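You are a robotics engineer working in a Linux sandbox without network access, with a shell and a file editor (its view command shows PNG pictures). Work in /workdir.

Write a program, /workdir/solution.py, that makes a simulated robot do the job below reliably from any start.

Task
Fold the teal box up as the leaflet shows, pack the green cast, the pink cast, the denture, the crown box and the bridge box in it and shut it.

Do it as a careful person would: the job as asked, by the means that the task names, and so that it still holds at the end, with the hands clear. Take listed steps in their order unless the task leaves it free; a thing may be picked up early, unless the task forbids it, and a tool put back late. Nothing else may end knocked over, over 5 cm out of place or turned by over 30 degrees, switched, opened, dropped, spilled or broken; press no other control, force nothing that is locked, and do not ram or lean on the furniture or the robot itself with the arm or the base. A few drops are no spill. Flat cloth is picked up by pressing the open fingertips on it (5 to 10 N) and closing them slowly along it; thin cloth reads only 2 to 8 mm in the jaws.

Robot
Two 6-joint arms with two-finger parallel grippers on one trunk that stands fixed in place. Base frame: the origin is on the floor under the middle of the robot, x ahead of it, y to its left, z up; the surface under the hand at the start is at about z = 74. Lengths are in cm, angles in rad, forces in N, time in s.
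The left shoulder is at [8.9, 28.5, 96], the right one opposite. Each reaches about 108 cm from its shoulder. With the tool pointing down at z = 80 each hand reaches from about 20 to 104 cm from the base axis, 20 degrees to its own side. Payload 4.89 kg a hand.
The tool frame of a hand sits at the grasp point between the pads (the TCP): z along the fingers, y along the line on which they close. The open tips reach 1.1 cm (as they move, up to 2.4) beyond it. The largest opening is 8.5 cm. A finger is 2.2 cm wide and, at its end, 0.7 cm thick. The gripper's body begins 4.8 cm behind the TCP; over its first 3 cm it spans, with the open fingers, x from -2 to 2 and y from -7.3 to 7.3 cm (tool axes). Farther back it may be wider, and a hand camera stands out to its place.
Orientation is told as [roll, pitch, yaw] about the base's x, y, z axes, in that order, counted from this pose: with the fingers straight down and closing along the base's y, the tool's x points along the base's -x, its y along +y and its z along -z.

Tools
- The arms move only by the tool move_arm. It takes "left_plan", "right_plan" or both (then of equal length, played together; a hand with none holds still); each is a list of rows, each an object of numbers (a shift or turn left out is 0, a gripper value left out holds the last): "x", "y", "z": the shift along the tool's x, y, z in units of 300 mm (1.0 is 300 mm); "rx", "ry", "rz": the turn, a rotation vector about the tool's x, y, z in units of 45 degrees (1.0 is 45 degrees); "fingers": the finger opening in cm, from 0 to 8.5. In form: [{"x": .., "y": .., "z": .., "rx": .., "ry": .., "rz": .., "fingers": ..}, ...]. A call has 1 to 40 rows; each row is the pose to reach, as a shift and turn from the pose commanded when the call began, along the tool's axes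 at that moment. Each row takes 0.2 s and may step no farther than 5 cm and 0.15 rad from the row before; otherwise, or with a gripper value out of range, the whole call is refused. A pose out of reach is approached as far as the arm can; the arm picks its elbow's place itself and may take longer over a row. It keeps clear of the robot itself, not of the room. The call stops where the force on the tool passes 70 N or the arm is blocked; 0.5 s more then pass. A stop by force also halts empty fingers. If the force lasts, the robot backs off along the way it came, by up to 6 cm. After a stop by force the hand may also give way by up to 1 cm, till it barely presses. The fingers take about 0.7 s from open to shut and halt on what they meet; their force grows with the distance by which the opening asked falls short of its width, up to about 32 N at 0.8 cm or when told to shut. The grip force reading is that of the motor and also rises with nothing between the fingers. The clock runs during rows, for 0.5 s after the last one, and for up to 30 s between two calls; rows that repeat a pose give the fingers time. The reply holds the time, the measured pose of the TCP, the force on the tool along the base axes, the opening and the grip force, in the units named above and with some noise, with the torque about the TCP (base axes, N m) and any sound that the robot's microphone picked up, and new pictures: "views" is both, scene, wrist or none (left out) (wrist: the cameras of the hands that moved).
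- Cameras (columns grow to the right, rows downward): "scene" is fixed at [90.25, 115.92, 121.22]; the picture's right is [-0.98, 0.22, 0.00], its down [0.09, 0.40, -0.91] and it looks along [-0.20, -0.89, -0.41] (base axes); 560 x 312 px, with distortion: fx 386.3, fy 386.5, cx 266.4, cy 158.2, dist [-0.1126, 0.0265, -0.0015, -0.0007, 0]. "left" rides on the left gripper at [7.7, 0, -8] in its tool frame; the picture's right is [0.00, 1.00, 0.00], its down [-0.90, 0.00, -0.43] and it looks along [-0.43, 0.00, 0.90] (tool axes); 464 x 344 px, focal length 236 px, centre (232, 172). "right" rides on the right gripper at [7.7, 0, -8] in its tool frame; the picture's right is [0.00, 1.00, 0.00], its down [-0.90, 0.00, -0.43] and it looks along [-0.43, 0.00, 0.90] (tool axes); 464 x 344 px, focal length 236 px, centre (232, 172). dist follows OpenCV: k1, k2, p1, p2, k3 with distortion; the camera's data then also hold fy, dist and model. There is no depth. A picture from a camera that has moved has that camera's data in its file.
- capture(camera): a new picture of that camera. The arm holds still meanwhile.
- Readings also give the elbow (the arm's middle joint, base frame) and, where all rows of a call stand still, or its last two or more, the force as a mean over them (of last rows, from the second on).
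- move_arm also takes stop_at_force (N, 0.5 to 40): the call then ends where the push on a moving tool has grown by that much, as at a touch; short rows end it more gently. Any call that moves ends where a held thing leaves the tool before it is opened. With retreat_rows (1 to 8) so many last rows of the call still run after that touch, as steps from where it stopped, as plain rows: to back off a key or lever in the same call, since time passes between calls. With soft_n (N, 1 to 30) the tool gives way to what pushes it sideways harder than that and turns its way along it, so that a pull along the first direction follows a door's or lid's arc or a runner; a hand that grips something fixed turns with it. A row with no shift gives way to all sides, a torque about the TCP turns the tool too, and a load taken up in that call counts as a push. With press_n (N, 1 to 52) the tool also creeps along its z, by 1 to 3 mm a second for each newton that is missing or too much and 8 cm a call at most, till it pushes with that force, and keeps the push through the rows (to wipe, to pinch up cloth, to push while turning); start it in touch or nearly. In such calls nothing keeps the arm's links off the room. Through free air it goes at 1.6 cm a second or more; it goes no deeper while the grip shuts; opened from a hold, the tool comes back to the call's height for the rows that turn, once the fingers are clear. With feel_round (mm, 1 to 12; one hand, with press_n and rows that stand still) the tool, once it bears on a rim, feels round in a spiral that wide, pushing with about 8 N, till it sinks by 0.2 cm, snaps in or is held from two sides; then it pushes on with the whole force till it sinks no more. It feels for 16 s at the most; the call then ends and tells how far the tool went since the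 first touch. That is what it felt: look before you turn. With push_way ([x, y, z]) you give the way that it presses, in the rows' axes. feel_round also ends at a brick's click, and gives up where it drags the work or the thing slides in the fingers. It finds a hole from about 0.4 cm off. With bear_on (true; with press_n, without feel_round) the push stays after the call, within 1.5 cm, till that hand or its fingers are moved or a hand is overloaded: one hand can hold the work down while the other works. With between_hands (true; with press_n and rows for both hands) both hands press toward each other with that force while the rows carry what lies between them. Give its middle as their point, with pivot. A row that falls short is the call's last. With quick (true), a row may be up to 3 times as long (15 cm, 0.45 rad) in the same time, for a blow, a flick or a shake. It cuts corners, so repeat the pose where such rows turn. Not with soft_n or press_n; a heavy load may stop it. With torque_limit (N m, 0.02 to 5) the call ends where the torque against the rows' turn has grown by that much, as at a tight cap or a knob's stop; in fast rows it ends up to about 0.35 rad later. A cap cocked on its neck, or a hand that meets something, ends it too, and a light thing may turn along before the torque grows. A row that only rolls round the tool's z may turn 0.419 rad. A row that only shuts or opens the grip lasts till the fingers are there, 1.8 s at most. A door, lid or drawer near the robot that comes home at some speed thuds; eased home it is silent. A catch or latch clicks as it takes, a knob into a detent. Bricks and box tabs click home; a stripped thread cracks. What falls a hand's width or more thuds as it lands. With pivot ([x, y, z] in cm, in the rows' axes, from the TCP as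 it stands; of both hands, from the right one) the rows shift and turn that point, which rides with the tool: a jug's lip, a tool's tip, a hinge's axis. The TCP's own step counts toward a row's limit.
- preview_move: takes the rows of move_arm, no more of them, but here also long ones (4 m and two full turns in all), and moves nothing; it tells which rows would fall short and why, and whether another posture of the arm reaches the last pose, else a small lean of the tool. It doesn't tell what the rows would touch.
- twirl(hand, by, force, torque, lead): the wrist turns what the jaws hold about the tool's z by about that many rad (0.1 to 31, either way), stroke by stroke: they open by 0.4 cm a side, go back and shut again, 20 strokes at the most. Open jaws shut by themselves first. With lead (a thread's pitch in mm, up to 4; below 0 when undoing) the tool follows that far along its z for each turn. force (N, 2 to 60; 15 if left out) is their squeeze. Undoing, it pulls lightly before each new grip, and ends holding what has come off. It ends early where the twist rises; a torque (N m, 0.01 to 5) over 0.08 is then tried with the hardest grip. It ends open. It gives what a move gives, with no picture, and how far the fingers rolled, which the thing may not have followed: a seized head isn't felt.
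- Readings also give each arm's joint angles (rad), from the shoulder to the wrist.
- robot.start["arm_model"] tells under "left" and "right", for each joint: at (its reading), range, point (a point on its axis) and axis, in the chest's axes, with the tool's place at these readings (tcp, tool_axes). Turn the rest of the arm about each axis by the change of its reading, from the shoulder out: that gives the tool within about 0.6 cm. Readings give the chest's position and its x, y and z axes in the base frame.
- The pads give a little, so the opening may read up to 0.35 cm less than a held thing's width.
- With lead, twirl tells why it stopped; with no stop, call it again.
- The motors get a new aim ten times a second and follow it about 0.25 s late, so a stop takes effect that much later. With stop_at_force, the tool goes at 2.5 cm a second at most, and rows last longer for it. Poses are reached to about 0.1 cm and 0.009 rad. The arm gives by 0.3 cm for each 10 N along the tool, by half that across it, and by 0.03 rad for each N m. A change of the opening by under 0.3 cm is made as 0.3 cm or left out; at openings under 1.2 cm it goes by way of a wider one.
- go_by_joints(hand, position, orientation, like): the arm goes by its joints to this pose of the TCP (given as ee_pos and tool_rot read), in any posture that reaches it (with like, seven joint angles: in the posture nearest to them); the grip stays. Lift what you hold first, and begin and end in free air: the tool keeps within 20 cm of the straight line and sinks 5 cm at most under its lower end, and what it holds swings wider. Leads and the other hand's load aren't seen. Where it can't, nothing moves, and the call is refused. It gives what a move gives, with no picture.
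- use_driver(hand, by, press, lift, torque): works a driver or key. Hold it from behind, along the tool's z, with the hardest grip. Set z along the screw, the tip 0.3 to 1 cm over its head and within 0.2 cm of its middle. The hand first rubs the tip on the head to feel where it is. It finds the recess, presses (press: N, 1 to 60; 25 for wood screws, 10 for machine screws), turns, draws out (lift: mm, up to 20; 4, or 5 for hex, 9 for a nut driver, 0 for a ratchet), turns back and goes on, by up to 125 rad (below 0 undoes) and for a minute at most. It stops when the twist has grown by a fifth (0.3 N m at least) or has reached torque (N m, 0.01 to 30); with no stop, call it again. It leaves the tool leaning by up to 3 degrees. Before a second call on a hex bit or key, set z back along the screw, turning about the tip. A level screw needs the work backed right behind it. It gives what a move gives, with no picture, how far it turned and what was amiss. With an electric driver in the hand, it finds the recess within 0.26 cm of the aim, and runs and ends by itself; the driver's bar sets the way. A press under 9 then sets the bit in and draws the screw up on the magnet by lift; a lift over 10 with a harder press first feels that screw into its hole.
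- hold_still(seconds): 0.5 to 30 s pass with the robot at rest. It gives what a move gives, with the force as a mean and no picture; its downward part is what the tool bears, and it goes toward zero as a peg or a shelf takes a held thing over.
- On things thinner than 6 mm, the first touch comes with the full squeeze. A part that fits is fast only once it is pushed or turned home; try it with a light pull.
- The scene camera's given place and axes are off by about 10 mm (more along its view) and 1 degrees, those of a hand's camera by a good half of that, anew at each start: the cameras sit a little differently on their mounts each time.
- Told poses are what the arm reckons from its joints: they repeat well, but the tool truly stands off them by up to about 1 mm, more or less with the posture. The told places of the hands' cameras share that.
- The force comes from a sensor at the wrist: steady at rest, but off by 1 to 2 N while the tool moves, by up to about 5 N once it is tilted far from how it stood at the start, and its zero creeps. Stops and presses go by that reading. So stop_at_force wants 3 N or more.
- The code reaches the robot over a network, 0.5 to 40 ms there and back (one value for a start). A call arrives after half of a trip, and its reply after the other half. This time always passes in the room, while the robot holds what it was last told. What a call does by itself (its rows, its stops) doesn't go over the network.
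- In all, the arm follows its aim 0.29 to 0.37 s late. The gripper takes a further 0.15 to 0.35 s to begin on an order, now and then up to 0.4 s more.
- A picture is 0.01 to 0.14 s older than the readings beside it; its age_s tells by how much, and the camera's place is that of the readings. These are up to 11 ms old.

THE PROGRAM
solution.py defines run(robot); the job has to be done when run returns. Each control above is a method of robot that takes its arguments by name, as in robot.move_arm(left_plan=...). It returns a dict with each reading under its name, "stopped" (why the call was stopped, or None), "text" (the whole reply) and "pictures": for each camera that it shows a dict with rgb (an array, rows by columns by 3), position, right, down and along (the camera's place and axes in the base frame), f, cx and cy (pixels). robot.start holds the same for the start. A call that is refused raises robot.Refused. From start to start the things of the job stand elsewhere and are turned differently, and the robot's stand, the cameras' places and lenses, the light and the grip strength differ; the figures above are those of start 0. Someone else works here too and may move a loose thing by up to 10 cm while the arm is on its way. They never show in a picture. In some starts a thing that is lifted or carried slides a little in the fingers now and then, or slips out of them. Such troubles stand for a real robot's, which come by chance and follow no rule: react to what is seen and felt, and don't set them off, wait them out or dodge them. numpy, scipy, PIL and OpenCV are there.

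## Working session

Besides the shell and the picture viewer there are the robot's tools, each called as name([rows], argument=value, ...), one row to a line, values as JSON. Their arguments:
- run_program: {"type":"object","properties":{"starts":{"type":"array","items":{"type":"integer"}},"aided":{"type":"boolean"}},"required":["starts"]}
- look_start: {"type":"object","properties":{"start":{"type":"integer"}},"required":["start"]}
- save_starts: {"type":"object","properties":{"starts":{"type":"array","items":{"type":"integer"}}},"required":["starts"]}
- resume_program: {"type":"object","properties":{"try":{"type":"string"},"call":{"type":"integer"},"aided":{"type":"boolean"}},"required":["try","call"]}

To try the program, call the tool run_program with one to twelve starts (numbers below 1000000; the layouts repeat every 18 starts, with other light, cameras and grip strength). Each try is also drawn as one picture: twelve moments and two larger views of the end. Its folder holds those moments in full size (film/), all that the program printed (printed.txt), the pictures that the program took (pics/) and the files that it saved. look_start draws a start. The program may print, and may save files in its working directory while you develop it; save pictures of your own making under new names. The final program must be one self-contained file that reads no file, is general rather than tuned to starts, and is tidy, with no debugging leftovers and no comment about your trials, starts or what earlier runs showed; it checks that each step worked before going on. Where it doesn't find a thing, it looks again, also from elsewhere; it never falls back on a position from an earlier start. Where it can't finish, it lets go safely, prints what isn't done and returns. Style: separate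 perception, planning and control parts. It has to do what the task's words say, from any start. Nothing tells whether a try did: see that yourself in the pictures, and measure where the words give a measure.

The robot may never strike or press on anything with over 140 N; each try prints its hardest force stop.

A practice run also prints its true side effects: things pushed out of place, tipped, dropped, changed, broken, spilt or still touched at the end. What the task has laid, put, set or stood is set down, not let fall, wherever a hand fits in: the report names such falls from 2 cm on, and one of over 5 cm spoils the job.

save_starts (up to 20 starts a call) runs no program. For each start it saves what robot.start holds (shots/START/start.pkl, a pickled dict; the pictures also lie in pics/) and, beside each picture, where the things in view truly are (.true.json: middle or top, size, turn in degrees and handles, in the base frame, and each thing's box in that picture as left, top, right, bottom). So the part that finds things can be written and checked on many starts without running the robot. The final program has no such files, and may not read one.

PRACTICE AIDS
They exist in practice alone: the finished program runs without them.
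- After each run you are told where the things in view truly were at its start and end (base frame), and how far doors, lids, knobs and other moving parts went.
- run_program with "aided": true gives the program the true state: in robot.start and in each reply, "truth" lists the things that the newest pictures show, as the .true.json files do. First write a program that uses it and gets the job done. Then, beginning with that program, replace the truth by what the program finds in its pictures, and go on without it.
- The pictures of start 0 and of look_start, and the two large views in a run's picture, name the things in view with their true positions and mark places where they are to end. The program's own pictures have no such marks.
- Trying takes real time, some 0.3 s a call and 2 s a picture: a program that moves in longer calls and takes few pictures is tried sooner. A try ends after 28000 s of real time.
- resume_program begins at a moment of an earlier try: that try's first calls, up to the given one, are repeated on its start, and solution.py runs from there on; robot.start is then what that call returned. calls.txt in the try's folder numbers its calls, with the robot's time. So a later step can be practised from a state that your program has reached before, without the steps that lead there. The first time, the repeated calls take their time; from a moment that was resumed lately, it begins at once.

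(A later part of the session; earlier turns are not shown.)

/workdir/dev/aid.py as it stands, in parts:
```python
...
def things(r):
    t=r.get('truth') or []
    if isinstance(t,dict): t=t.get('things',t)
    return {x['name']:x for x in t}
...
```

run_program(starts=[37,39,42,43,46,47,51,52], aided=true)

```text
start 37: the program ran to its end; ended at 37 s after 22 calls; force stops 0; side effects: none; picture: runs/039_start37/film.png
truly, at the start (base frame, cm): teal box middle [72.0, 23.9, 74.1], turned -28.0 degrees; green cast middle [103.0, 62.4, 75.3], turned -176.0 degrees; teal box inside top [72.1, 24.1, 74.3], turned -28.0 degrees; pink cast middle [109.1, 45.5, 75.3], turned 178.0 degrees; denture middle [68.3, -14.8, 75.0], turned -166.0 degrees; crown box middle [48.9, 8.2, 75.1], turned 45.0 degrees; bridge box middle [58.4, 2.1, 75.1], turned 114.0 degrees; teal box left back ear middle [66.1, 39.2, 74.1], turned to 0.0 degrees (shut 90.0, open 0.0); teal box left lid wing middle [72.2, 48.4, 74.1], turned to 0.0 degrees (shut 90.0, open 0.0); teal box left side middle [61.0, 29.7, 74.1], turned to 0.0 degrees (shut 90.0, open 0.0); teal box back wall middle [77.1, 33.6, 74.1], turned to -0.0 degrees (shut 90.0, open 0.0); teal box lid middle [82.0, 42.8, 74.1], turned to -0.0 degrees (shut 90.0, open 0.0); teal box left front ear middle [56.0, 20.2, 74.1], turned to -0.0 degrees (shut 90.0, open 0.0); teal box inner wall middle [64.0, 8.9, 74.1], turned to -0.0 degrees (shut 90.0, open 0.0); teal box wall top middle [65.5, 11.5, 74.1], turned to -0.0 degrees (shut 90.0, open 0.0); teal box lid flap middle [86.7, 51.6, 74.1], turned to 0.0 degrees (shut 90.0, open 0.0)
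truly, at the end (base frame, cm): teal box middle [72.0, 23.9, 74.1], turned -28.0 degrees; green cast middle [103.0, 62.4, 75.3], turned -176.0 degrees; teal box inside top [72.1, 24.1, 74.3], turned -28.0 degrees; pink cast middle [109.1, 45.5, 75.3], turned 178.0 degrees; denture middle [68.3, -14.8, 75.0], turned -166.0 degrees; crown box middle [48.9, 8.2, 75.1], turned 45.0 degrees; bridge box middle [58.4, 2.1, 75.1], turned 114.0 degrees; teal box back wall middle [77.1, 33.6, 74.1], turned to -0.0 degrees (shut 90.0, open 0.0); teal box left side middle [61.0, 29.7, 74.1], turned to 0.0 degrees (shut 90.0, open 0.0); teal box left back ear middle [66.1, 39.2, 74.1], turned to 0.0 degrees (shut 90.0, open 0.0); teal box front wall middle [66.9, 14.3, 74.1], turned to -0.0 degrees (shut 90.0, open 0.0); teal box lid middle [82.0, 42.8, 74.1], turned to -0.0 degrees (shut 90.0, open 0.0); teal box right side middle [83.0, 18.1, 74.1], turned to 0.0 degrees (shut 90.0, open 0.0); teal box right back ear middle [88.0, 27.6, 74.1], turned to 0.0 degrees (shut 90.0, open 0.0); teal box left front ear middle [56.0, 20.2, 74.1], turned to -0.0 degrees (shut 90.0, open 0.0); teal box left lid wing middle [72.2, 48.4, 74.1], turned to 0.0 degrees (shut 90.0, open 0.0)
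truly, parts that move: teal box left back ear turns from 90 (shut) to 0 (open) degrees: 0 at the start, 0 to 0 on the way, 0 at the end; teal box left lid wing turns from 90 (shut) to 0 (open) degrees: 0 at the start, 0 to 0 on the way, 0 at the end; teal box left side turns from 90 (shut) to 0 (open) degrees: 0 at the start, 0 to 0 on the way, 0 at the end; teal box back wall turns from 90 (shut) to 0 (open) degrees: -0 at the start, -0 to -0 on the way, -0 at the end; teal box lid turns from 90 (shut) to 0 (open) degrees: -0 at the start, -0 to -0 on the way, -0 at the end; teal box left front ear turns from 90 (shut) to 0 (open) degrees: -0 at the start, -0 to -0 on the way, -0 at the end; teal box inner wall turns from 90 (shut) to 0 (open) degrees: -0 at the start, -0 to -0 on the way, -0 at the end; teal box wall top turns from 90 (shut) to 0 (open) degrees: -0 at the start, -0 to -0 on the way, -0 at the end

start 39: the program ran to its end; ended at 34 s after 22 calls; force stops 0; side effects: none; picture: runs/039_start39/film.png
truly, at the start (base frame, cm): teal box middle [78.9, 26.2, 74.1], turned -40.0 degrees; green cast middle [110.9, 46.4, 75.3], turned 27.0 degrees; teal box inside top [79.0, 26.3, 74.3], turned -40.0 degrees; pink cast middle [104.7, 57.2, 75.3], turned -163.0 degrees; denture middle [59.4, -16.8, 75.0], turned 34.0 degrees; crown box middle [47.0, -1.3, 75.1], turned -102.0 degrees; bridge box middle [51.7, 16.2, 75.1], turned -173.0 degrees; teal box left front ear middle [62.5, 25.8, 74.1], turned to -0.0 degrees (shut 90.0, open 0.0); teal box left side middle [69.3, 34.1, 74.1], turned to 0.0 degrees (shut 90.0, open 0.0); teal box inner wall middle [68.0, 13.0, 74.1], turned to -0.0 degrees (shut 90.0, open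 0.0); teal box left back ear middle [76.2, 42.4, 74.1], turned to 0.0 degrees (shut 90.0, open 0.0); teal box wall top middle [69.9, 15.4, 74.1], turned to -0.0 degrees (shut 90.0, open 0.0); teal box front wall middle [71.9, 17.7, 74.1], turned to -0.0 degrees (shut 90.0, open 0.0); teal box right front ear middle [81.6, 10.0, 74.1], turned to -0.0 degrees (shut 90.0, open 0.0)
truly, at the end (base frame, cm): teal box middle [78.9, 26.2, 74.1], turned -40.0 degrees; green cast middle [110.9, 46.4, 75.3], turned 27.0 degrees; teal box inside top [79.0, 26.3, 74.3], turned -40.0 degrees; pink cast middle [104.7, 57.2, 75.3], turned -163.0 degrees; denture middle [59.4, -16.8, 75.0], turned 34.0 degrees; crown box middle [47.0, -1.3, 75.1], turned -102.0 degrees; bridge box middle [51.7, 16.2, 75.1], turned -173.0 degrees; teal box left side middle [69.3, 34.1, 74.1], turned to 0.0 degrees (shut 90.0, open 0.0); teal box left back ear middle [76.2, 42.4, 74.1], turned to 0.0 degrees (shut 90.0, open 0.0); teal box back wall middle [85.8, 34.6, 74.1], turned to -0.0 degrees (shut 90.0, open 0.0); teal box left front ear middle [62.5, 25.8, 74.1], turned to -0.0 degrees (shut 90.0, open 0.0); teal box front wall middle [71.9, 17.7, 74.1], turned to -0.0 degrees (shut 90.0, open 0.0); teal box wall top middle [69.9, 15.4, 74.1], turned to -0.0 degrees (shut 90.0, open 0.0); teal box right side middle [88.4, 18.3, 74.1], turned to 0.0 degrees (shut 90.0, open 0.0); teal box lid middle [92.5, 42.6, 74.1], turned to 0.0 degrees (shut 90.0, open 0.0); teal box left lid wing middle [84.0, 50.1, 74.1], turned to 0.0 degrees (shut 90.0, open 0.0)
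truly, parts that move: teal box left front ear turns from 90 (shut) to 0 (open) degrees: -0 at the start, -0 to -0 on the way, -0 at the end; teal box left side turns from 90 (shut) to 0 (open) degrees: 0 at the start, 0 to 0 on the way, 0 at the end; teal box inner wall turns from 90 (shut) to 0 (open) degrees: -0 at the start, -0 to -0 on the way, -0 at the end; teal box left back ear turns from 90 (shut) to 0 (open) degrees: 0 at the start, 0 to 0 on the way, 0 at the end; teal box wall top turns from 90 (shut) to 0 (open) degrees: -0 at the start, -0 to -0 on the way, -0 at the end; teal box front wall turns from 90 (shut) to 0 (open) degrees: -0 at the start, -0 to -0 on the way, -0 at the end; teal box right front ear turns from 90 (shut) to 0 (open) degrees: -0 at the start, -0 to -0 on the way, -0 at the end; teal box right side turns from 90 (shut) to 0 (open) degrees: 0 at the start, 0 to 0 on the way, 0 at the end

start 42: the program ran to its end; ended at 36 s after 22 calls; force stops 0; side effects: none; picture: runs/039_start42/film.png
truly, at the start (base frame, cm): teal box middle [83.1, 30.0, 74.1], turned 148.0 degrees; green cast middle [111.5, 49.6, 75.3], turned 36.0 degrees; teal box inside top [83.1, 29.9, 74.3], turned 148.0 degrees; pink cast middle [106.8, 60.3, 75.3], turned 71.0 degrees; denture middle [64.3, -11.4, 75.0], turned 49.0 degrees; crown box middle [45.4, 8.5, 75.1], turned 133.0 degrees; bridge box middle [48.6, -0.4, 75.1], turned 35.0 degrees; teal box right back ear middle [66.9, 27.4, 74.1], turned to 0.0 degrees (shut 90.0, open 0.0); teal box right side middle [72.6, 36.5, 74.1], turned to 0.0 degrees (shut 90.0, open 0.0); teal box right front ear middle [78.2, 45.7, 74.1], turned to -0.0 degrees (shut 90.0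, open 0.0); teal box right lid wing middle [62.2, 17.5, 74.1], turned to 0.0 degrees (shut 90.0, open 0.0); teal box lid flap middle [66.8, 3.4, 74.1], turned to 0.0 degrees (shut 90.0, open 0.0); teal box back wall middle [77.4, 20.7, 74.1], turned to -0.0 degrees (shut 90.0, open 0.0); teal box lid middle [72.0, 11.9, 74.1], turned to 0.0 degrees (shut 90.0, open 0.0); teal box front wall middle [88.9, 39.3, 74.1], turned to -0.0 degrees (shut 90.0, open 0.0); teal box wall top middle [90.5, 42.0, 74.1], turned to -0.0 degrees (shut 90.0, open 0.0)
truly, at the end (base frame, cm): teal box middle [83.1, 30.0, 74.1], turned 148.0 degrees; green cast middle [111.5, 49.6, 75.3], turned 36.0 degrees; teal box inside top [83.1, 29.9, 74.3], turned 148.0 degrees; pink cast middle [106.8, 60.3, 75.3], turned 71.0 degrees; denture middle [64.3, -11.4, 75.0], turned 49.0 degrees; crown box middle [45.4, 8.5, 75.1], turned 133.0 degrees; bridge box middle [48.6, -0.4, 75.1], turned 35.0 degrees; teal box back wall middle [77.4, 20.7, 74.1], turned to -0.0 degrees (shut 90.0, open 0.0); teal box right back ear middle [66.9, 27.4, 74.1], turned to 0.0 degrees (shut 90.0, open 0.0); teal box right side middle [72.6, 36.5, 74.1], turned to 0.0 degrees (shut 90.0, open 0.0); teal box lid middle [72.0, 11.9, 74.1], turned to 0.0 degrees (shut 90.0, open 0.0); teal box right lid wing middle [62.2, 17.5, 74.1], turned to 0.0 degrees (shut 90.0, open 0.0); teal box right front ear middle [78.2, 45.7, 74.1], turned to -0.0 degrees (shut 90.0, open 0.0); teal box front wall middle [88.9, 39.3, 74.1], turned to -0.0 degrees (shut 90.0, open 0.0); teal box left back ear middle [88.1, 14.4, 74.1], turned to 0.0 degrees (shut 90.0, open 0.0); teal box left side middle [93.7, 23.5, 74.1], turned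 to 0.0 degrees (shut 90.0, open 0.0)
truly, parts that move: teal box right back ear turns from 90 (shut) to 0 (open) degrees: 0 at the start, 0 to 0 on the way, 0 at the end; teal box right side turns from 90 (shut) to 0 (open) degrees: 0 at the start, 0 to 0 on the way, 0 at the end; teal box right front ear turns from 90 (shut) to 0 (open) degrees: -0 at the start, -0 to -0 on the way, -0 at the end; teal box right lid wing turns from 90 (shut) to 0 (open) degrees: 0 at the start, 0 to 0 on the way, 0 at the end; teal box lid flap turns from 90 (shut) to 0 (open) degrees: 0 at the start, 0 to 0 on the way, 0 at the end; teal box back wall turns from 90 (shut) to 0 (open) degrees: -0 at the start, -0 to -0 on the way, -0 at the end; teal box lid turns from 90 (shut) to 0 (open) degrees: 0 at the start, 0 to 0 on the way, 0 at the end; teal box front wall turns from 90 (shut) to 0 (open) degrees: -0 at the start, -0 to -0 on the way, -0 at the end

start 43: the program ran to its end; ended at 34 s after 22 calls; force stops 0; side effects: none; picture: runs/039_start43/film.png
truly, at the start (base frame, cm): teal box middle [73.6, 23.9, 74.1], turned -64.0 degrees; green cast middle [97.5, 57.7, 75.3], turned 9.0 degrees; teal box inside top [73.7, 24.0, 74.3], turned -64.0 degrees; pink cast middle [105.0, 49.7, 75.3], turned -164.0 degrees; denture middle [50.1, -5.4, 75.0], turned 131.0 degrees; crown box middle [48.4, 13.1, 75.1], turned -121.0 degrees; bridge box middle [62.7, -3.7, 75.1], turned -34.0 degrees; teal box left side middle [68.2, 35.1, 74.1], turned to 0.0 degrees (shut 90.0, open 0.0); teal box left front ear middle [58.5, 30.4, 74.1], turned to -0.0 degrees (shut 90.0, open 0.0); teal box left back ear middle [77.9, 39.7, 74.1], turned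 to 0.0 degrees (shut 90.0, open 0.0); teal box right front ear middle [69.2, 8.1, 74.1], turned to -0.0 degrees (shut 90.0, open 0.0); teal box front wall middle [63.7, 19.2, 74.1], turned to -0.0 degrees (shut 90.0, open 0.0); teal box inner wall middle [58.2, 16.5, 74.1], turned to -0.0 degrees (shut 90.0, open 0.0); teal box wall top middle [60.9, 17.8, 74.1], turned to -0.0 degrees (shut 90.0, open 0.0); teal box left lid wing middle [88.2, 43.5, 74.1], turned to 0.0 degrees (shut 90.0, open 0.0); teal box back wall middle [83.4, 28.6, 74.1], turned to -0.0 degrees (shut 90.0, open 0.0)
truly, at the end (base frame, cm): teal box middle [73.6, 23.9, 74.1], turned -64.0 degrees; green cast middle [97.5, 57.7, 75.3], turned 9.0 degrees; teal box inside top [73.7, 24.0, 74.3], turned -64.0 degrees; pink cast middle [105.0, 49.7, 75.3], turned -164.0 degrees; denture middle [50.1, -5.4, 75.0], turned 131.0 degrees; crown box middle [48.4, 13.1, 75.1], turned -121.0 degrees; bridge box middle [62.7, -3.7, 75.1], turned -34.0 degrees; teal box left side middle [68.2, 35.1, 74.1], turned to 0.0 degrees (shut 90.0, open 0.0); teal box back wall middle [83.4, 28.6, 74.1], turned to -0.0 degrees (shut 90.0, open 0.0); teal box left back ear middle [77.9, 39.7, 74.1], turned to 0.0 degrees (shut 90.0, open 0.0); teal box front wall middle [63.7, 19.2, 74.1], turned to -0.0 degrees (shut 90.0, open 0.0); teal box left front ear middle [58.5, 30.4, 74.1], turned to -0.0 degrees (shut 90.0, open 0.0); teal box wall top middle [60.9, 17.8, 74.1], turned to -0.0 degrees (shut 90.0, open 0.0); teal box right side middle [78.9, 12.7, 74.1], turned to 0.0 degrees (shut 90.0, open 0.0); teal box right back ear middle [88.6, 17.4, 74.1], turned to 0.0 degrees (shut 90.0, open 0.0); teal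 box inner wall middle [58.2, 16.5, 74.1], turned to -0.0 degrees (shut 90.0, open 0.0)
truly, parts that move: teal box left side turns from 90 (shut) to 0 (open) degrees: 0 at the start, 0 to 0 on the way, 0 at the end; teal box left front ear turns from 90 (shut) to 0 (open) degrees: -0 at the start, -0 to -0 on the way, -0 at the end; teal box left back ear turns from 90 (shut) to 0 (open) degrees: 0 at the start, 0 to 0 on the way, 0 at the end; teal box right front ear turns from 90 (shut) to 0 (open) degrees: -0 at the start, -0 to -0 on the way, -0 at the end; teal box front wall turns from 90 (shut) to 0 (open) degrees: -0 at the start, -0 to -0 on the way, -0 at the end; teal box inner wall turns from 90 (shut) to 0 (open) degrees: -0 at the start, -0 to -0 on the way, -0 at the end; teal box wall top turns from 90 (shut) to 0 (open) degrees: -0 at the start, -0 to -0 on the way, -0 at the end; teal box left lid wing turns from 90 (shut) to 0 (open) degrees: 0 at the start, 0 to 0 on the way, 0 at the end

start 46: the program ran to its end; ended at 36 s after 22 calls; force stops 0; side effects: none; picture: runs/039_start46/film.png
truly, at the start (base frame, cm): teal box middle [76.0, 34.3, 74.1], turned -15.0 degrees; green cast middle [106.1, 68.1, 75.3], turned 134.0 degrees; teal box inside top [76.0, 34.5, 74.3], turned -15.0 degrees; pink cast middle [107.3, 48.9, 75.3], turned -176.0 degrees; denture middle [67.4, -4.4, 75.0], turned -79.0 degrees; crown box middle [46.0, 8.7, 75.1], turned 37.0 degrees; bridge box middle [53.0, 3.4, 75.1], turned 97.0 degrees; teal box left side middle [64.0, 37.5, 74.1], turned to 0.0 degrees (shut 90.0, open 0.0); teal box left back ear middle [66.7, 47.9, 74.1], turned to 0.0 degrees (shut 90.0, open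 0.0); teal box left front ear middle [61.3, 27.1, 74.1], turned to -0.0 degrees (shut 90.0, open 0.0); teal box left lid wing middle [70.6, 58.1, 74.1], turned to 0.0 degrees (shut 90.0, open 0.0); teal box back wall middle [78.8, 44.9, 74.1], turned to -0.0 degrees (shut 90.0, open 0.0); teal box front wall middle [73.2, 23.7, 74.1], turned to -0.0 degrees (shut 90.0, open 0.0); teal box wall top middle [72.4, 20.8, 74.1], turned to -0.0 degrees (shut 90.0, open 0.0); teal box inner wall middle [71.6, 17.8, 74.1], turned to -0.0 degrees (shut 90.0, open 0.0); teal box lid middle [81.4, 54.9, 74.1], turned to -0.0 degrees (shut 90.0, open 0.0)
truly, at the end (base frame, cm): teal box middle [76.0, 34.3, 74.1], turned -15.0 degrees; green cast middle [106.1, 68.1, 75.3], turned 134.0 degrees; teal box inside top [76.0, 34.5, 74.3], turned -15.0 degrees; pink cast middle [107.3, 48.9, 75.3], turned -176.0 degrees; denture middle [67.4, -4.4, 75.0], turned -79.0 degrees; crown box middle [46.0, 8.7, 75.1], turned 37.0 degrees; bridge box middle [53.0, 3.4, 75.1], turned 97.0 degrees; teal box back wall middle [78.8, 44.9, 74.1], turned to -0.0 degrees (shut 90.0, open 0.0); teal box left side middle [64.0, 37.5, 74.1], turned to 0.0 degrees (shut 90.0, open 0.0); teal box left back ear middle [66.7, 47.9, 74.1], turned to 0.0 degrees (shut 90.0, open 0.0); teal box front wall middle [73.2, 23.7, 74.1], turned to -0.0 degrees (shut 90.0, open 0.0); teal box lid middle [81.4, 54.9, 74.1], turned to -0.0 degrees (shut 90.0, open 0.0); teal box right side middle [88.0, 31.1, 74.1], turned to 0.0 degrees (shut 90.0, open 0.0); teal box left front ear middle [61.3, 27.1, 74.1], turned to -0.0 degrees (shut 90.0, open 0.0); teal box right back ear middle [90.7, 41.5, 74.1], turned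 to 0.0 degrees (shut 90.0, open 0.0); teal box left lid wing middle [70.6, 58.1, 74.1], turned to 0.0 degrees (shut 90.0, open 0.0)
truly, parts that move: teal box left side turns from 90 (shut) to 0 (open) degrees: 0 at the start, 0 to 0 on the way, 0 at the end; teal box left back ear turns from 90 (shut) to 0 (open) degrees: 0 at the start, 0 to 0 on the way, 0 at the end; teal box left front ear turns from 90 (shut) to 0 (open) degrees: -0 at the start, -0 to -0 on the way, -0 at the end; teal box left lid wing turns from 90 (shut) to 0 (open) degrees: 0 at the start, 0 to 0 on the way, 0 at the end; teal box back wall turns from 90 (shut) to 0 (open) degrees: -0 at the start, -0 to -0 on the way, -0 at the end; teal box front wall turns from 90 (shut) to 0 (open) degrees: -0 at the start, -0 to -0 on the way, -0 at the end; teal box wall top turns from 90 (shut) to 0 (open) degrees: -0 at the start, -0 to -0 on the way, -0 at the end; teal box inner wall turns from 90 (shut) to 0 (open) degrees: -0 at the start, -0 to -0 on the way, -0 at the end

start 47: the program ran to its end; ended at 34 s after 22 calls; force stops 0; side effects: none; picture: runs/039_start47/film.png
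truly, at the start (base frame, cm): teal box middle [81.5, 23.2, 74.1], turned 166.0 degrees; green cast middle [103.4, 56.0, 75.3], turned 142.0 degrees; teal box inside top [81.4, 23.1, 74.3], turned 166.0 degrees; pink cast middle [111.1, 39.9, 75.3], turned 161.0 degrees; denture middle [55.7, -3.1, 75.0], turned -20.0 degrees; crown box middle [48.5, 7.5, 75.1], turned -144.0 degrees; bridge box middle [58.4, 11.7, 75.1], turned 37.0 degrees; teal box right lid wing middle [65.1, 5.1, 74.1], turned to 0.0 degrees (shut 90.0, open 0.0); teal box right front ear middle [72.2, 36.7, 74.1], turned to -0.0 degrees (shut 90.0, open 0.0); teal box right side middle [69.5, 26.3, 74.1], turned to 0.0 degrees (shut 90.0, open 0.0); teal box lid flap middle [73.7, -7.1, 74.1], turned to 0.0 degrees (shut 90.0, open 0.0); teal box lid middle [76.1, 2.6, 74.1], turned to 0.0 degrees (shut 90.0, open 0.0); teal box right back ear middle [66.8, 15.9, 74.1], turned to 0.0 degrees (shut 90.0, open 0.0); teal box back wall middle [78.7, 12.6, 74.1], turned to -0.0 degrees (shut 90.0, open 0.0); teal box front wall middle [84.2, 33.8, 74.1], turned to -0.0 degrees (shut 90.0, open 0.0); teal box wall top middle [85.0, 36.8, 74.1], turned to -0.0 degrees (shut 90.0, open 0.0)
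truly, at the end (base frame, cm): teal box middle [81.5, 23.2, 74.1], turned 166.0 degrees; green cast middle [103.4, 56.0, 75.3], turned 142.0 degrees; teal box inside top [81.4, 23.1, 74.3], turned 166.0 degrees; pink cast middle [111.1, 39.9, 75.3], turned 161.0 degrees; denture middle [55.7, -3.1, 75.0], turned -20.0 degrees; crown box middle [48.5, 7.5, 75.1], turned -144.0 degrees; bridge box middle [58.4, 11.7, 75.1], turned 37.0 degrees; teal box right side middle [69.5, 26.3, 74.1], turned to 0.0 degrees (shut 90.0, open 0.0); teal box right back ear middle [66.8, 15.9, 74.1], turned to 0.0 degrees (shut 90.0, open 0.0); teal box back wall middle [78.7, 12.6, 74.1], turned to -0.0 degrees (shut 90.0, open 0.0); teal box right front ear middle [72.2, 36.7, 74.1], turned to -0.0 degrees (shut 90.0, open 0.0); teal box front wall middle [84.2, 33.8, 74.1], turned to -0.0 degrees (shut 90.0, open 0.0); teal box right lid wing middle [65.1, 5.1, 74.1], turned to 0.0 degrees (shut 90.0, open 0.0); teal box lid middle [76.1, 2.6, 74.1], turned to 0.0 degrees (shut 90.0, open 0.0); teal box wall top middle [85.0, 36.8, 74.1], turned to -0.0 degrees (shut 90.0, open 0.0); teal box left side middle [93.5, 20.1, 74.1], turned to 0.0 degrees (shut 90.0, open 0.0)
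truly, parts that move: teal box right lid wing turns from 90 (shut) to 0 (open) degrees: 0 at the start, 0 to 0 on the way, 0 at the end; teal box right front ear turns from 90 (shut) to 0 (open) degrees: -0 at the start, -0 to -0 on the way, -0 at the end; teal box right side turns from 90 (shut) to 0 (open) degrees: 0 at the start, 0 to 0 on the way, 0 at the end; teal box lid flap turns from 90 (shut) to 0 (open) degrees: 0 at the start, 0 to 0 on the way, 0 at the end; teal box lid turns from 90 (shut) to 0 (open) degrees: 0 at the start, 0 to 0 on the way, 0 at the end; teal box right back ear turns from 90 (shut) to 0 (open) degrees: 0 at the start, 0 to 0 on the way, 0 at the end; teal box back wall turns from 90 (shut) to 0 (open) degrees: -0 at the start, -0 to -0 on the way, -0 at the end; teal box front wall turns from 90 (shut) to 0 (open) degrees: -0 at the start, -0 to -0 on the way, -0 at the end

start 51: the program ran to its end; ended at 36 s after 22 calls; force stops 0; side effects: none; picture: runs/039_start51/film.png
truly, at the start (base frame, cm): teal box middle [74.0, 20.1, 74.1], turned -16.0 degrees; green cast middle [98.4, 56.9, 75.3], turned -37.0 degrees; teal box inside top [74.1, 20.3, 74.3], turned -16.0 degrees; pink cast middle [108.8, 54.6, 75.3], turned 64.0 degrees; denture middle [78.9, -6.2, 75.0], turned 153.0 degrees; crown box middle [58.7, -13.7, 75.1], turned 165.0 degrees; bridge box middle [51.4, 6.2, 75.1], turned 32.0 degrees; teal box left lid wing middle [69.1, 44.1, 74.1], turned to 0.0 degrees (shut 90.0, open 0.0); teal box left back ear middle [65.1, 33.9, 74.1], turned to 0.0 degrees (shut 90.0, open 0.0); teal box inner wall middle [69.3, 3.7, 74.1], turned to -0.0 degrees (shut 90.0, open 0.0); teal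 box left side middle [62.1, 23.5, 74.1], turned to 0.0 degrees (shut 90.0, open 0.0); teal box lid middle [79.9, 40.6, 74.1], turned to -0.0 degrees (shut 90.0, open 0.0); teal box wall top middle [70.1, 6.6, 74.1], turned to -0.0 degrees (shut 90.0, open 0.0); teal box back wall middle [77.0, 30.6, 74.1], turned to -0.0 degrees (shut 90.0, open 0.0); teal box front wall middle [71.0, 9.6, 74.1], turned to -0.0 degrees (shut 90.0, open 0.0); teal box lid flap middle [82.7, 50.2, 74.1], turned to 0.0 degrees (shut 90.0, open 0.0)
truly, at the end (base frame, cm): teal box middle [74.0, 20.1, 74.1], turned -16.0 degrees; green cast middle [98.4, 56.9, 75.3], turned -37.0 degrees; teal box inside top [74.1, 20.3, 74.3], turned -16.0 degrees; pink cast middle [108.8, 54.6, 75.3], turned 64.0 degrees; denture middle [78.9, -6.2, 75.0], turned 153.0 degrees; crown box middle [58.7, -13.7, 75.1], turned 165.0 degrees; bridge box middle [51.4, 6.2, 75.1], turned 32.0 degrees; teal box back wall middle [77.0, 30.6, 74.1], turned to -0.0 degrees (shut 90.0, open 0.0); teal box left back ear middle [65.1, 33.9, 74.1], turned to 0.0 degrees (shut 90.0, open 0.0); teal box left side middle [62.1, 23.5, 74.1], turned to 0.0 degrees (shut 90.0, open 0.0); teal box lid middle [79.9, 40.6, 74.1], turned to -0.0 degrees (shut 90.0, open 0.0); teal box front wall middle [71.0, 9.6, 74.1], turned to -0.0 degrees (shut 90.0, open 0.0); teal box left lid wing middle [69.1, 44.1, 74.1], turned to 0.0 degrees (shut 90.0, open 0.0); teal box right back ear middle [88.9, 27.0, 74.1], turned to 0.0 degrees (shut 90.0, open 0.0); teal box right side middle [85.9, 16.7, 74.1], turned to 0.0 degrees (shut 90.0, open 0.0); teal box left front ear middle [59.1, 13.2, 74.1], turned to -0.0 degrees (shut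 90.0, open 0.0)
truly, parts that move: teal box left lid wing turns from 90 (shut) to 0 (open) degrees: 0 at the start, 0 to 0 on the way, 0 at the end; teal box left back ear turns from 90 (shut) to 0 (open) degrees: 0 at the start, 0 to 0 on the way, 0 at the end; teal box inner wall turns from 90 (shut) to 0 (open) degrees: -0 at the start, -0 to -0 on the way, -0 at the end; teal box left side turns from 90 (shut) to 0 (open) degrees: 0 at the start, 0 to 0 on the way, 0 at the end; teal box lid turns from 90 (shut) to 0 (open) degrees: -0 at the start, -0 to -0 on the way, -0 at the end; teal box wall top turns from 90 (shut) to 0 (open) degrees: -0 at the start, -0 to -0 on the way, -0 at the end; teal box back wall turns from 90 (shut) to 0 (open) degrees: -0 at the start, -0 to -0 on the way, -0 at the end; teal box front wall turns from 90 (shut) to 0 (open) degrees: -0 at the start, -0 to -0 on the way, -0 at the end

start 52: the program ran to its end; ended at 35 s after 22 calls; force stops 0; side effects: none; picture: runs/039_start52/film.png
truly, at the start (base frame, cm): teal box middle [65.3, 19.3, 74.1], turned -22.0 degrees; green cast middle [90.5, 57.6, 75.3], turned 100.0 degrees; teal box inside top [65.3, 19.5, 74.3], turned -22.0 degrees; pink cast middle [109.5, 57.4, 75.3], turned 163.0 degrees; denture middle [62.8, -9.1, 75.0], turned -154.0 degrees; crown box middle [78.0, -5.4, 75.1], turned -56.0 degrees; bridge box middle [41.4, 0.6, 75.1], turned -70.0 degrees; teal box left lid wing middle [62.7, 43.6, 74.1], turned to 0.0 degrees (shut 90.0, open 0.0); teal box left back ear middle [57.7, 33.9, 74.1], turned to 0.0 degrees (shut 90.0, open 0.0); teal box lid middle [73.1, 39.1, 74.1], turned to -0.0 degrees (shut 90.0,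 open 0.0); teal box back wall middle [69.3, 29.5, 74.1], turned to -0.0 degrees (shut 90.0, open 0.0); teal box left side middle [53.7, 23.9, 74.1], turned to 0.0 degrees (shut 90.0, open 0.0); teal box lid flap middle [76.8, 48.4, 74.1], turned to 0.0 degrees (shut 90.0, open 0.0); teal box inner wall middle [59.0, 3.5, 74.1], turned to -0.0 degrees (shut 90.0, open 0.0); teal box wall top middle [60.1, 6.3, 74.1], turned to -0.0 degrees (shut 90.0, open 0.0); teal box right lid wing middle [83.8, 35.3, 74.1], turned to 0.0 degrees (shut 90.0, open 0.0)
truly, at the end (base frame, cm): teal box middle [65.3, 19.3, 74.1], turned -22.0 degrees; green cast middle [90.5, 57.6, 75.3], turned 100.0 degrees; teal box inside top [65.3, 19.5, 74.3], turned -22.0 degrees; pink cast middle [109.5, 57.4, 75.3], turned 163.0 degrees; denture middle [62.8, -9.1, 75.0], turned -154.0 degrees; crown box middle [78.0, -5.4, 75.1], turned -56.0 degrees; bridge box middle [41.4, 0.6, 75.1], turned -70.0 degrees; teal box back wall middle [69.3, 29.5, 74.1], turned to -0.0 degrees (shut 90.0, open 0.0); teal box left back ear middle [57.7, 33.9, 74.1], turned to 0.0 degrees (shut 90.0, open 0.0); teal box left side middle [53.7, 23.9, 74.1], turned to 0.0 degrees (shut 90.0, open 0.0); teal box right back ear middle [80.8, 24.7, 74.1], turned to 0.0 degrees (shut 90.0, open 0.0); teal box right side middle [76.8, 14.7, 74.1], turned to -0.0 degrees (shut 90.0, open 0.0); teal box lid middle [73.1, 39.1, 74.1], turned to -0.0 degrees (shut 90.0, open 0.0); teal box front wall middle [61.2, 9.2, 74.1], turned to -0.0 degrees (shut 90.0, open 0.0); teal box left lid wing middle [62.7, 43.6, 74.1], turned to 0.0 degrees (shut 90.0, open 0.0); teal box left front ear middle [49.8, 13.9, 74.1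], turned to -0.0 degrees (shut 90.0, open 0.0)
truly, parts that move: teal box left lid wing turns from 90 (shut) to 0 (open) degrees: 0 at the start, 0 to 0 on the way, 0 at the end; teal box left back ear turns from 90 (shut) to 0 (open) degrees: 0 at the start, 0 to 0 on the way, 0 at the end; teal box lid turns from 90 (shut) to 0 (open) degrees: -0 at the start, -0 to -0 on the way, -0 at the end; teal box back wall turns from 90 (shut) to 0 (open) degrees: -0 at the start, -0 to -0 on the way, -0 at the end; teal box left side turns from 90 (shut) to 0 (open) degrees: 0 at the start, 0 to 0 on the way, 0 at the end; teal box lid flap turns from 90 (shut) to 0 (open) degrees: 0 at the start, 0 to 0 on the way, 0 at the end; teal box inner wall turns from 90 (shut) to 0 (open) degrees: -0 at the start, -0 to -0 on the way, -0 at the end; teal box wall top turns from 90 (shut) to 0 (open) degrees: -0 at the start, -0 to -0 on the way, -0 at the end
```

```bash
cd /workdir; cat runs/039*/printed.txt
```

```text
(no output)
```

```bash
cd /workdir
python3 - <<'E'
import pickle,glob,numpy as np,cv2
# finger mask + colours
acc=[]
for f in sorted(glob.glob('runs/03[89]*/survey.pkl')):
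    d=pickle.load(open(f,'rb'))
    for h,p,T in d['shots']: acc.append(p['rgb'].mean(2))
a=np.percentile(np.array(acc),90,axis=0)
im=cv2.resize(a.astype(np.uint8),None,fx=2,fy=2); im=cv2.cvtColor(im,cv2.COLOR_GRAY2BGR)
for u in range(0,464,20):
    for v in range(180,344,20): cv2.circle(im,(2*u,2*v),1,(0,0,255),-1)
    cv2.putText(im,str(u),(2*u-8,345),0,.35,(0,0,255))
for v in range(180,344,20): cv2.putText(im,str(v),(450,2*v+4),0,.35,(0,0,255))
cv2.imwrite('v/a.png',im[330:])
print(d['shots'][0][1].keys())
E
```

```text
dict_keys(['position', 'right', 'down', 'along', 'f', 'cx', 'cy', 'age_s', 'rgb'])
```

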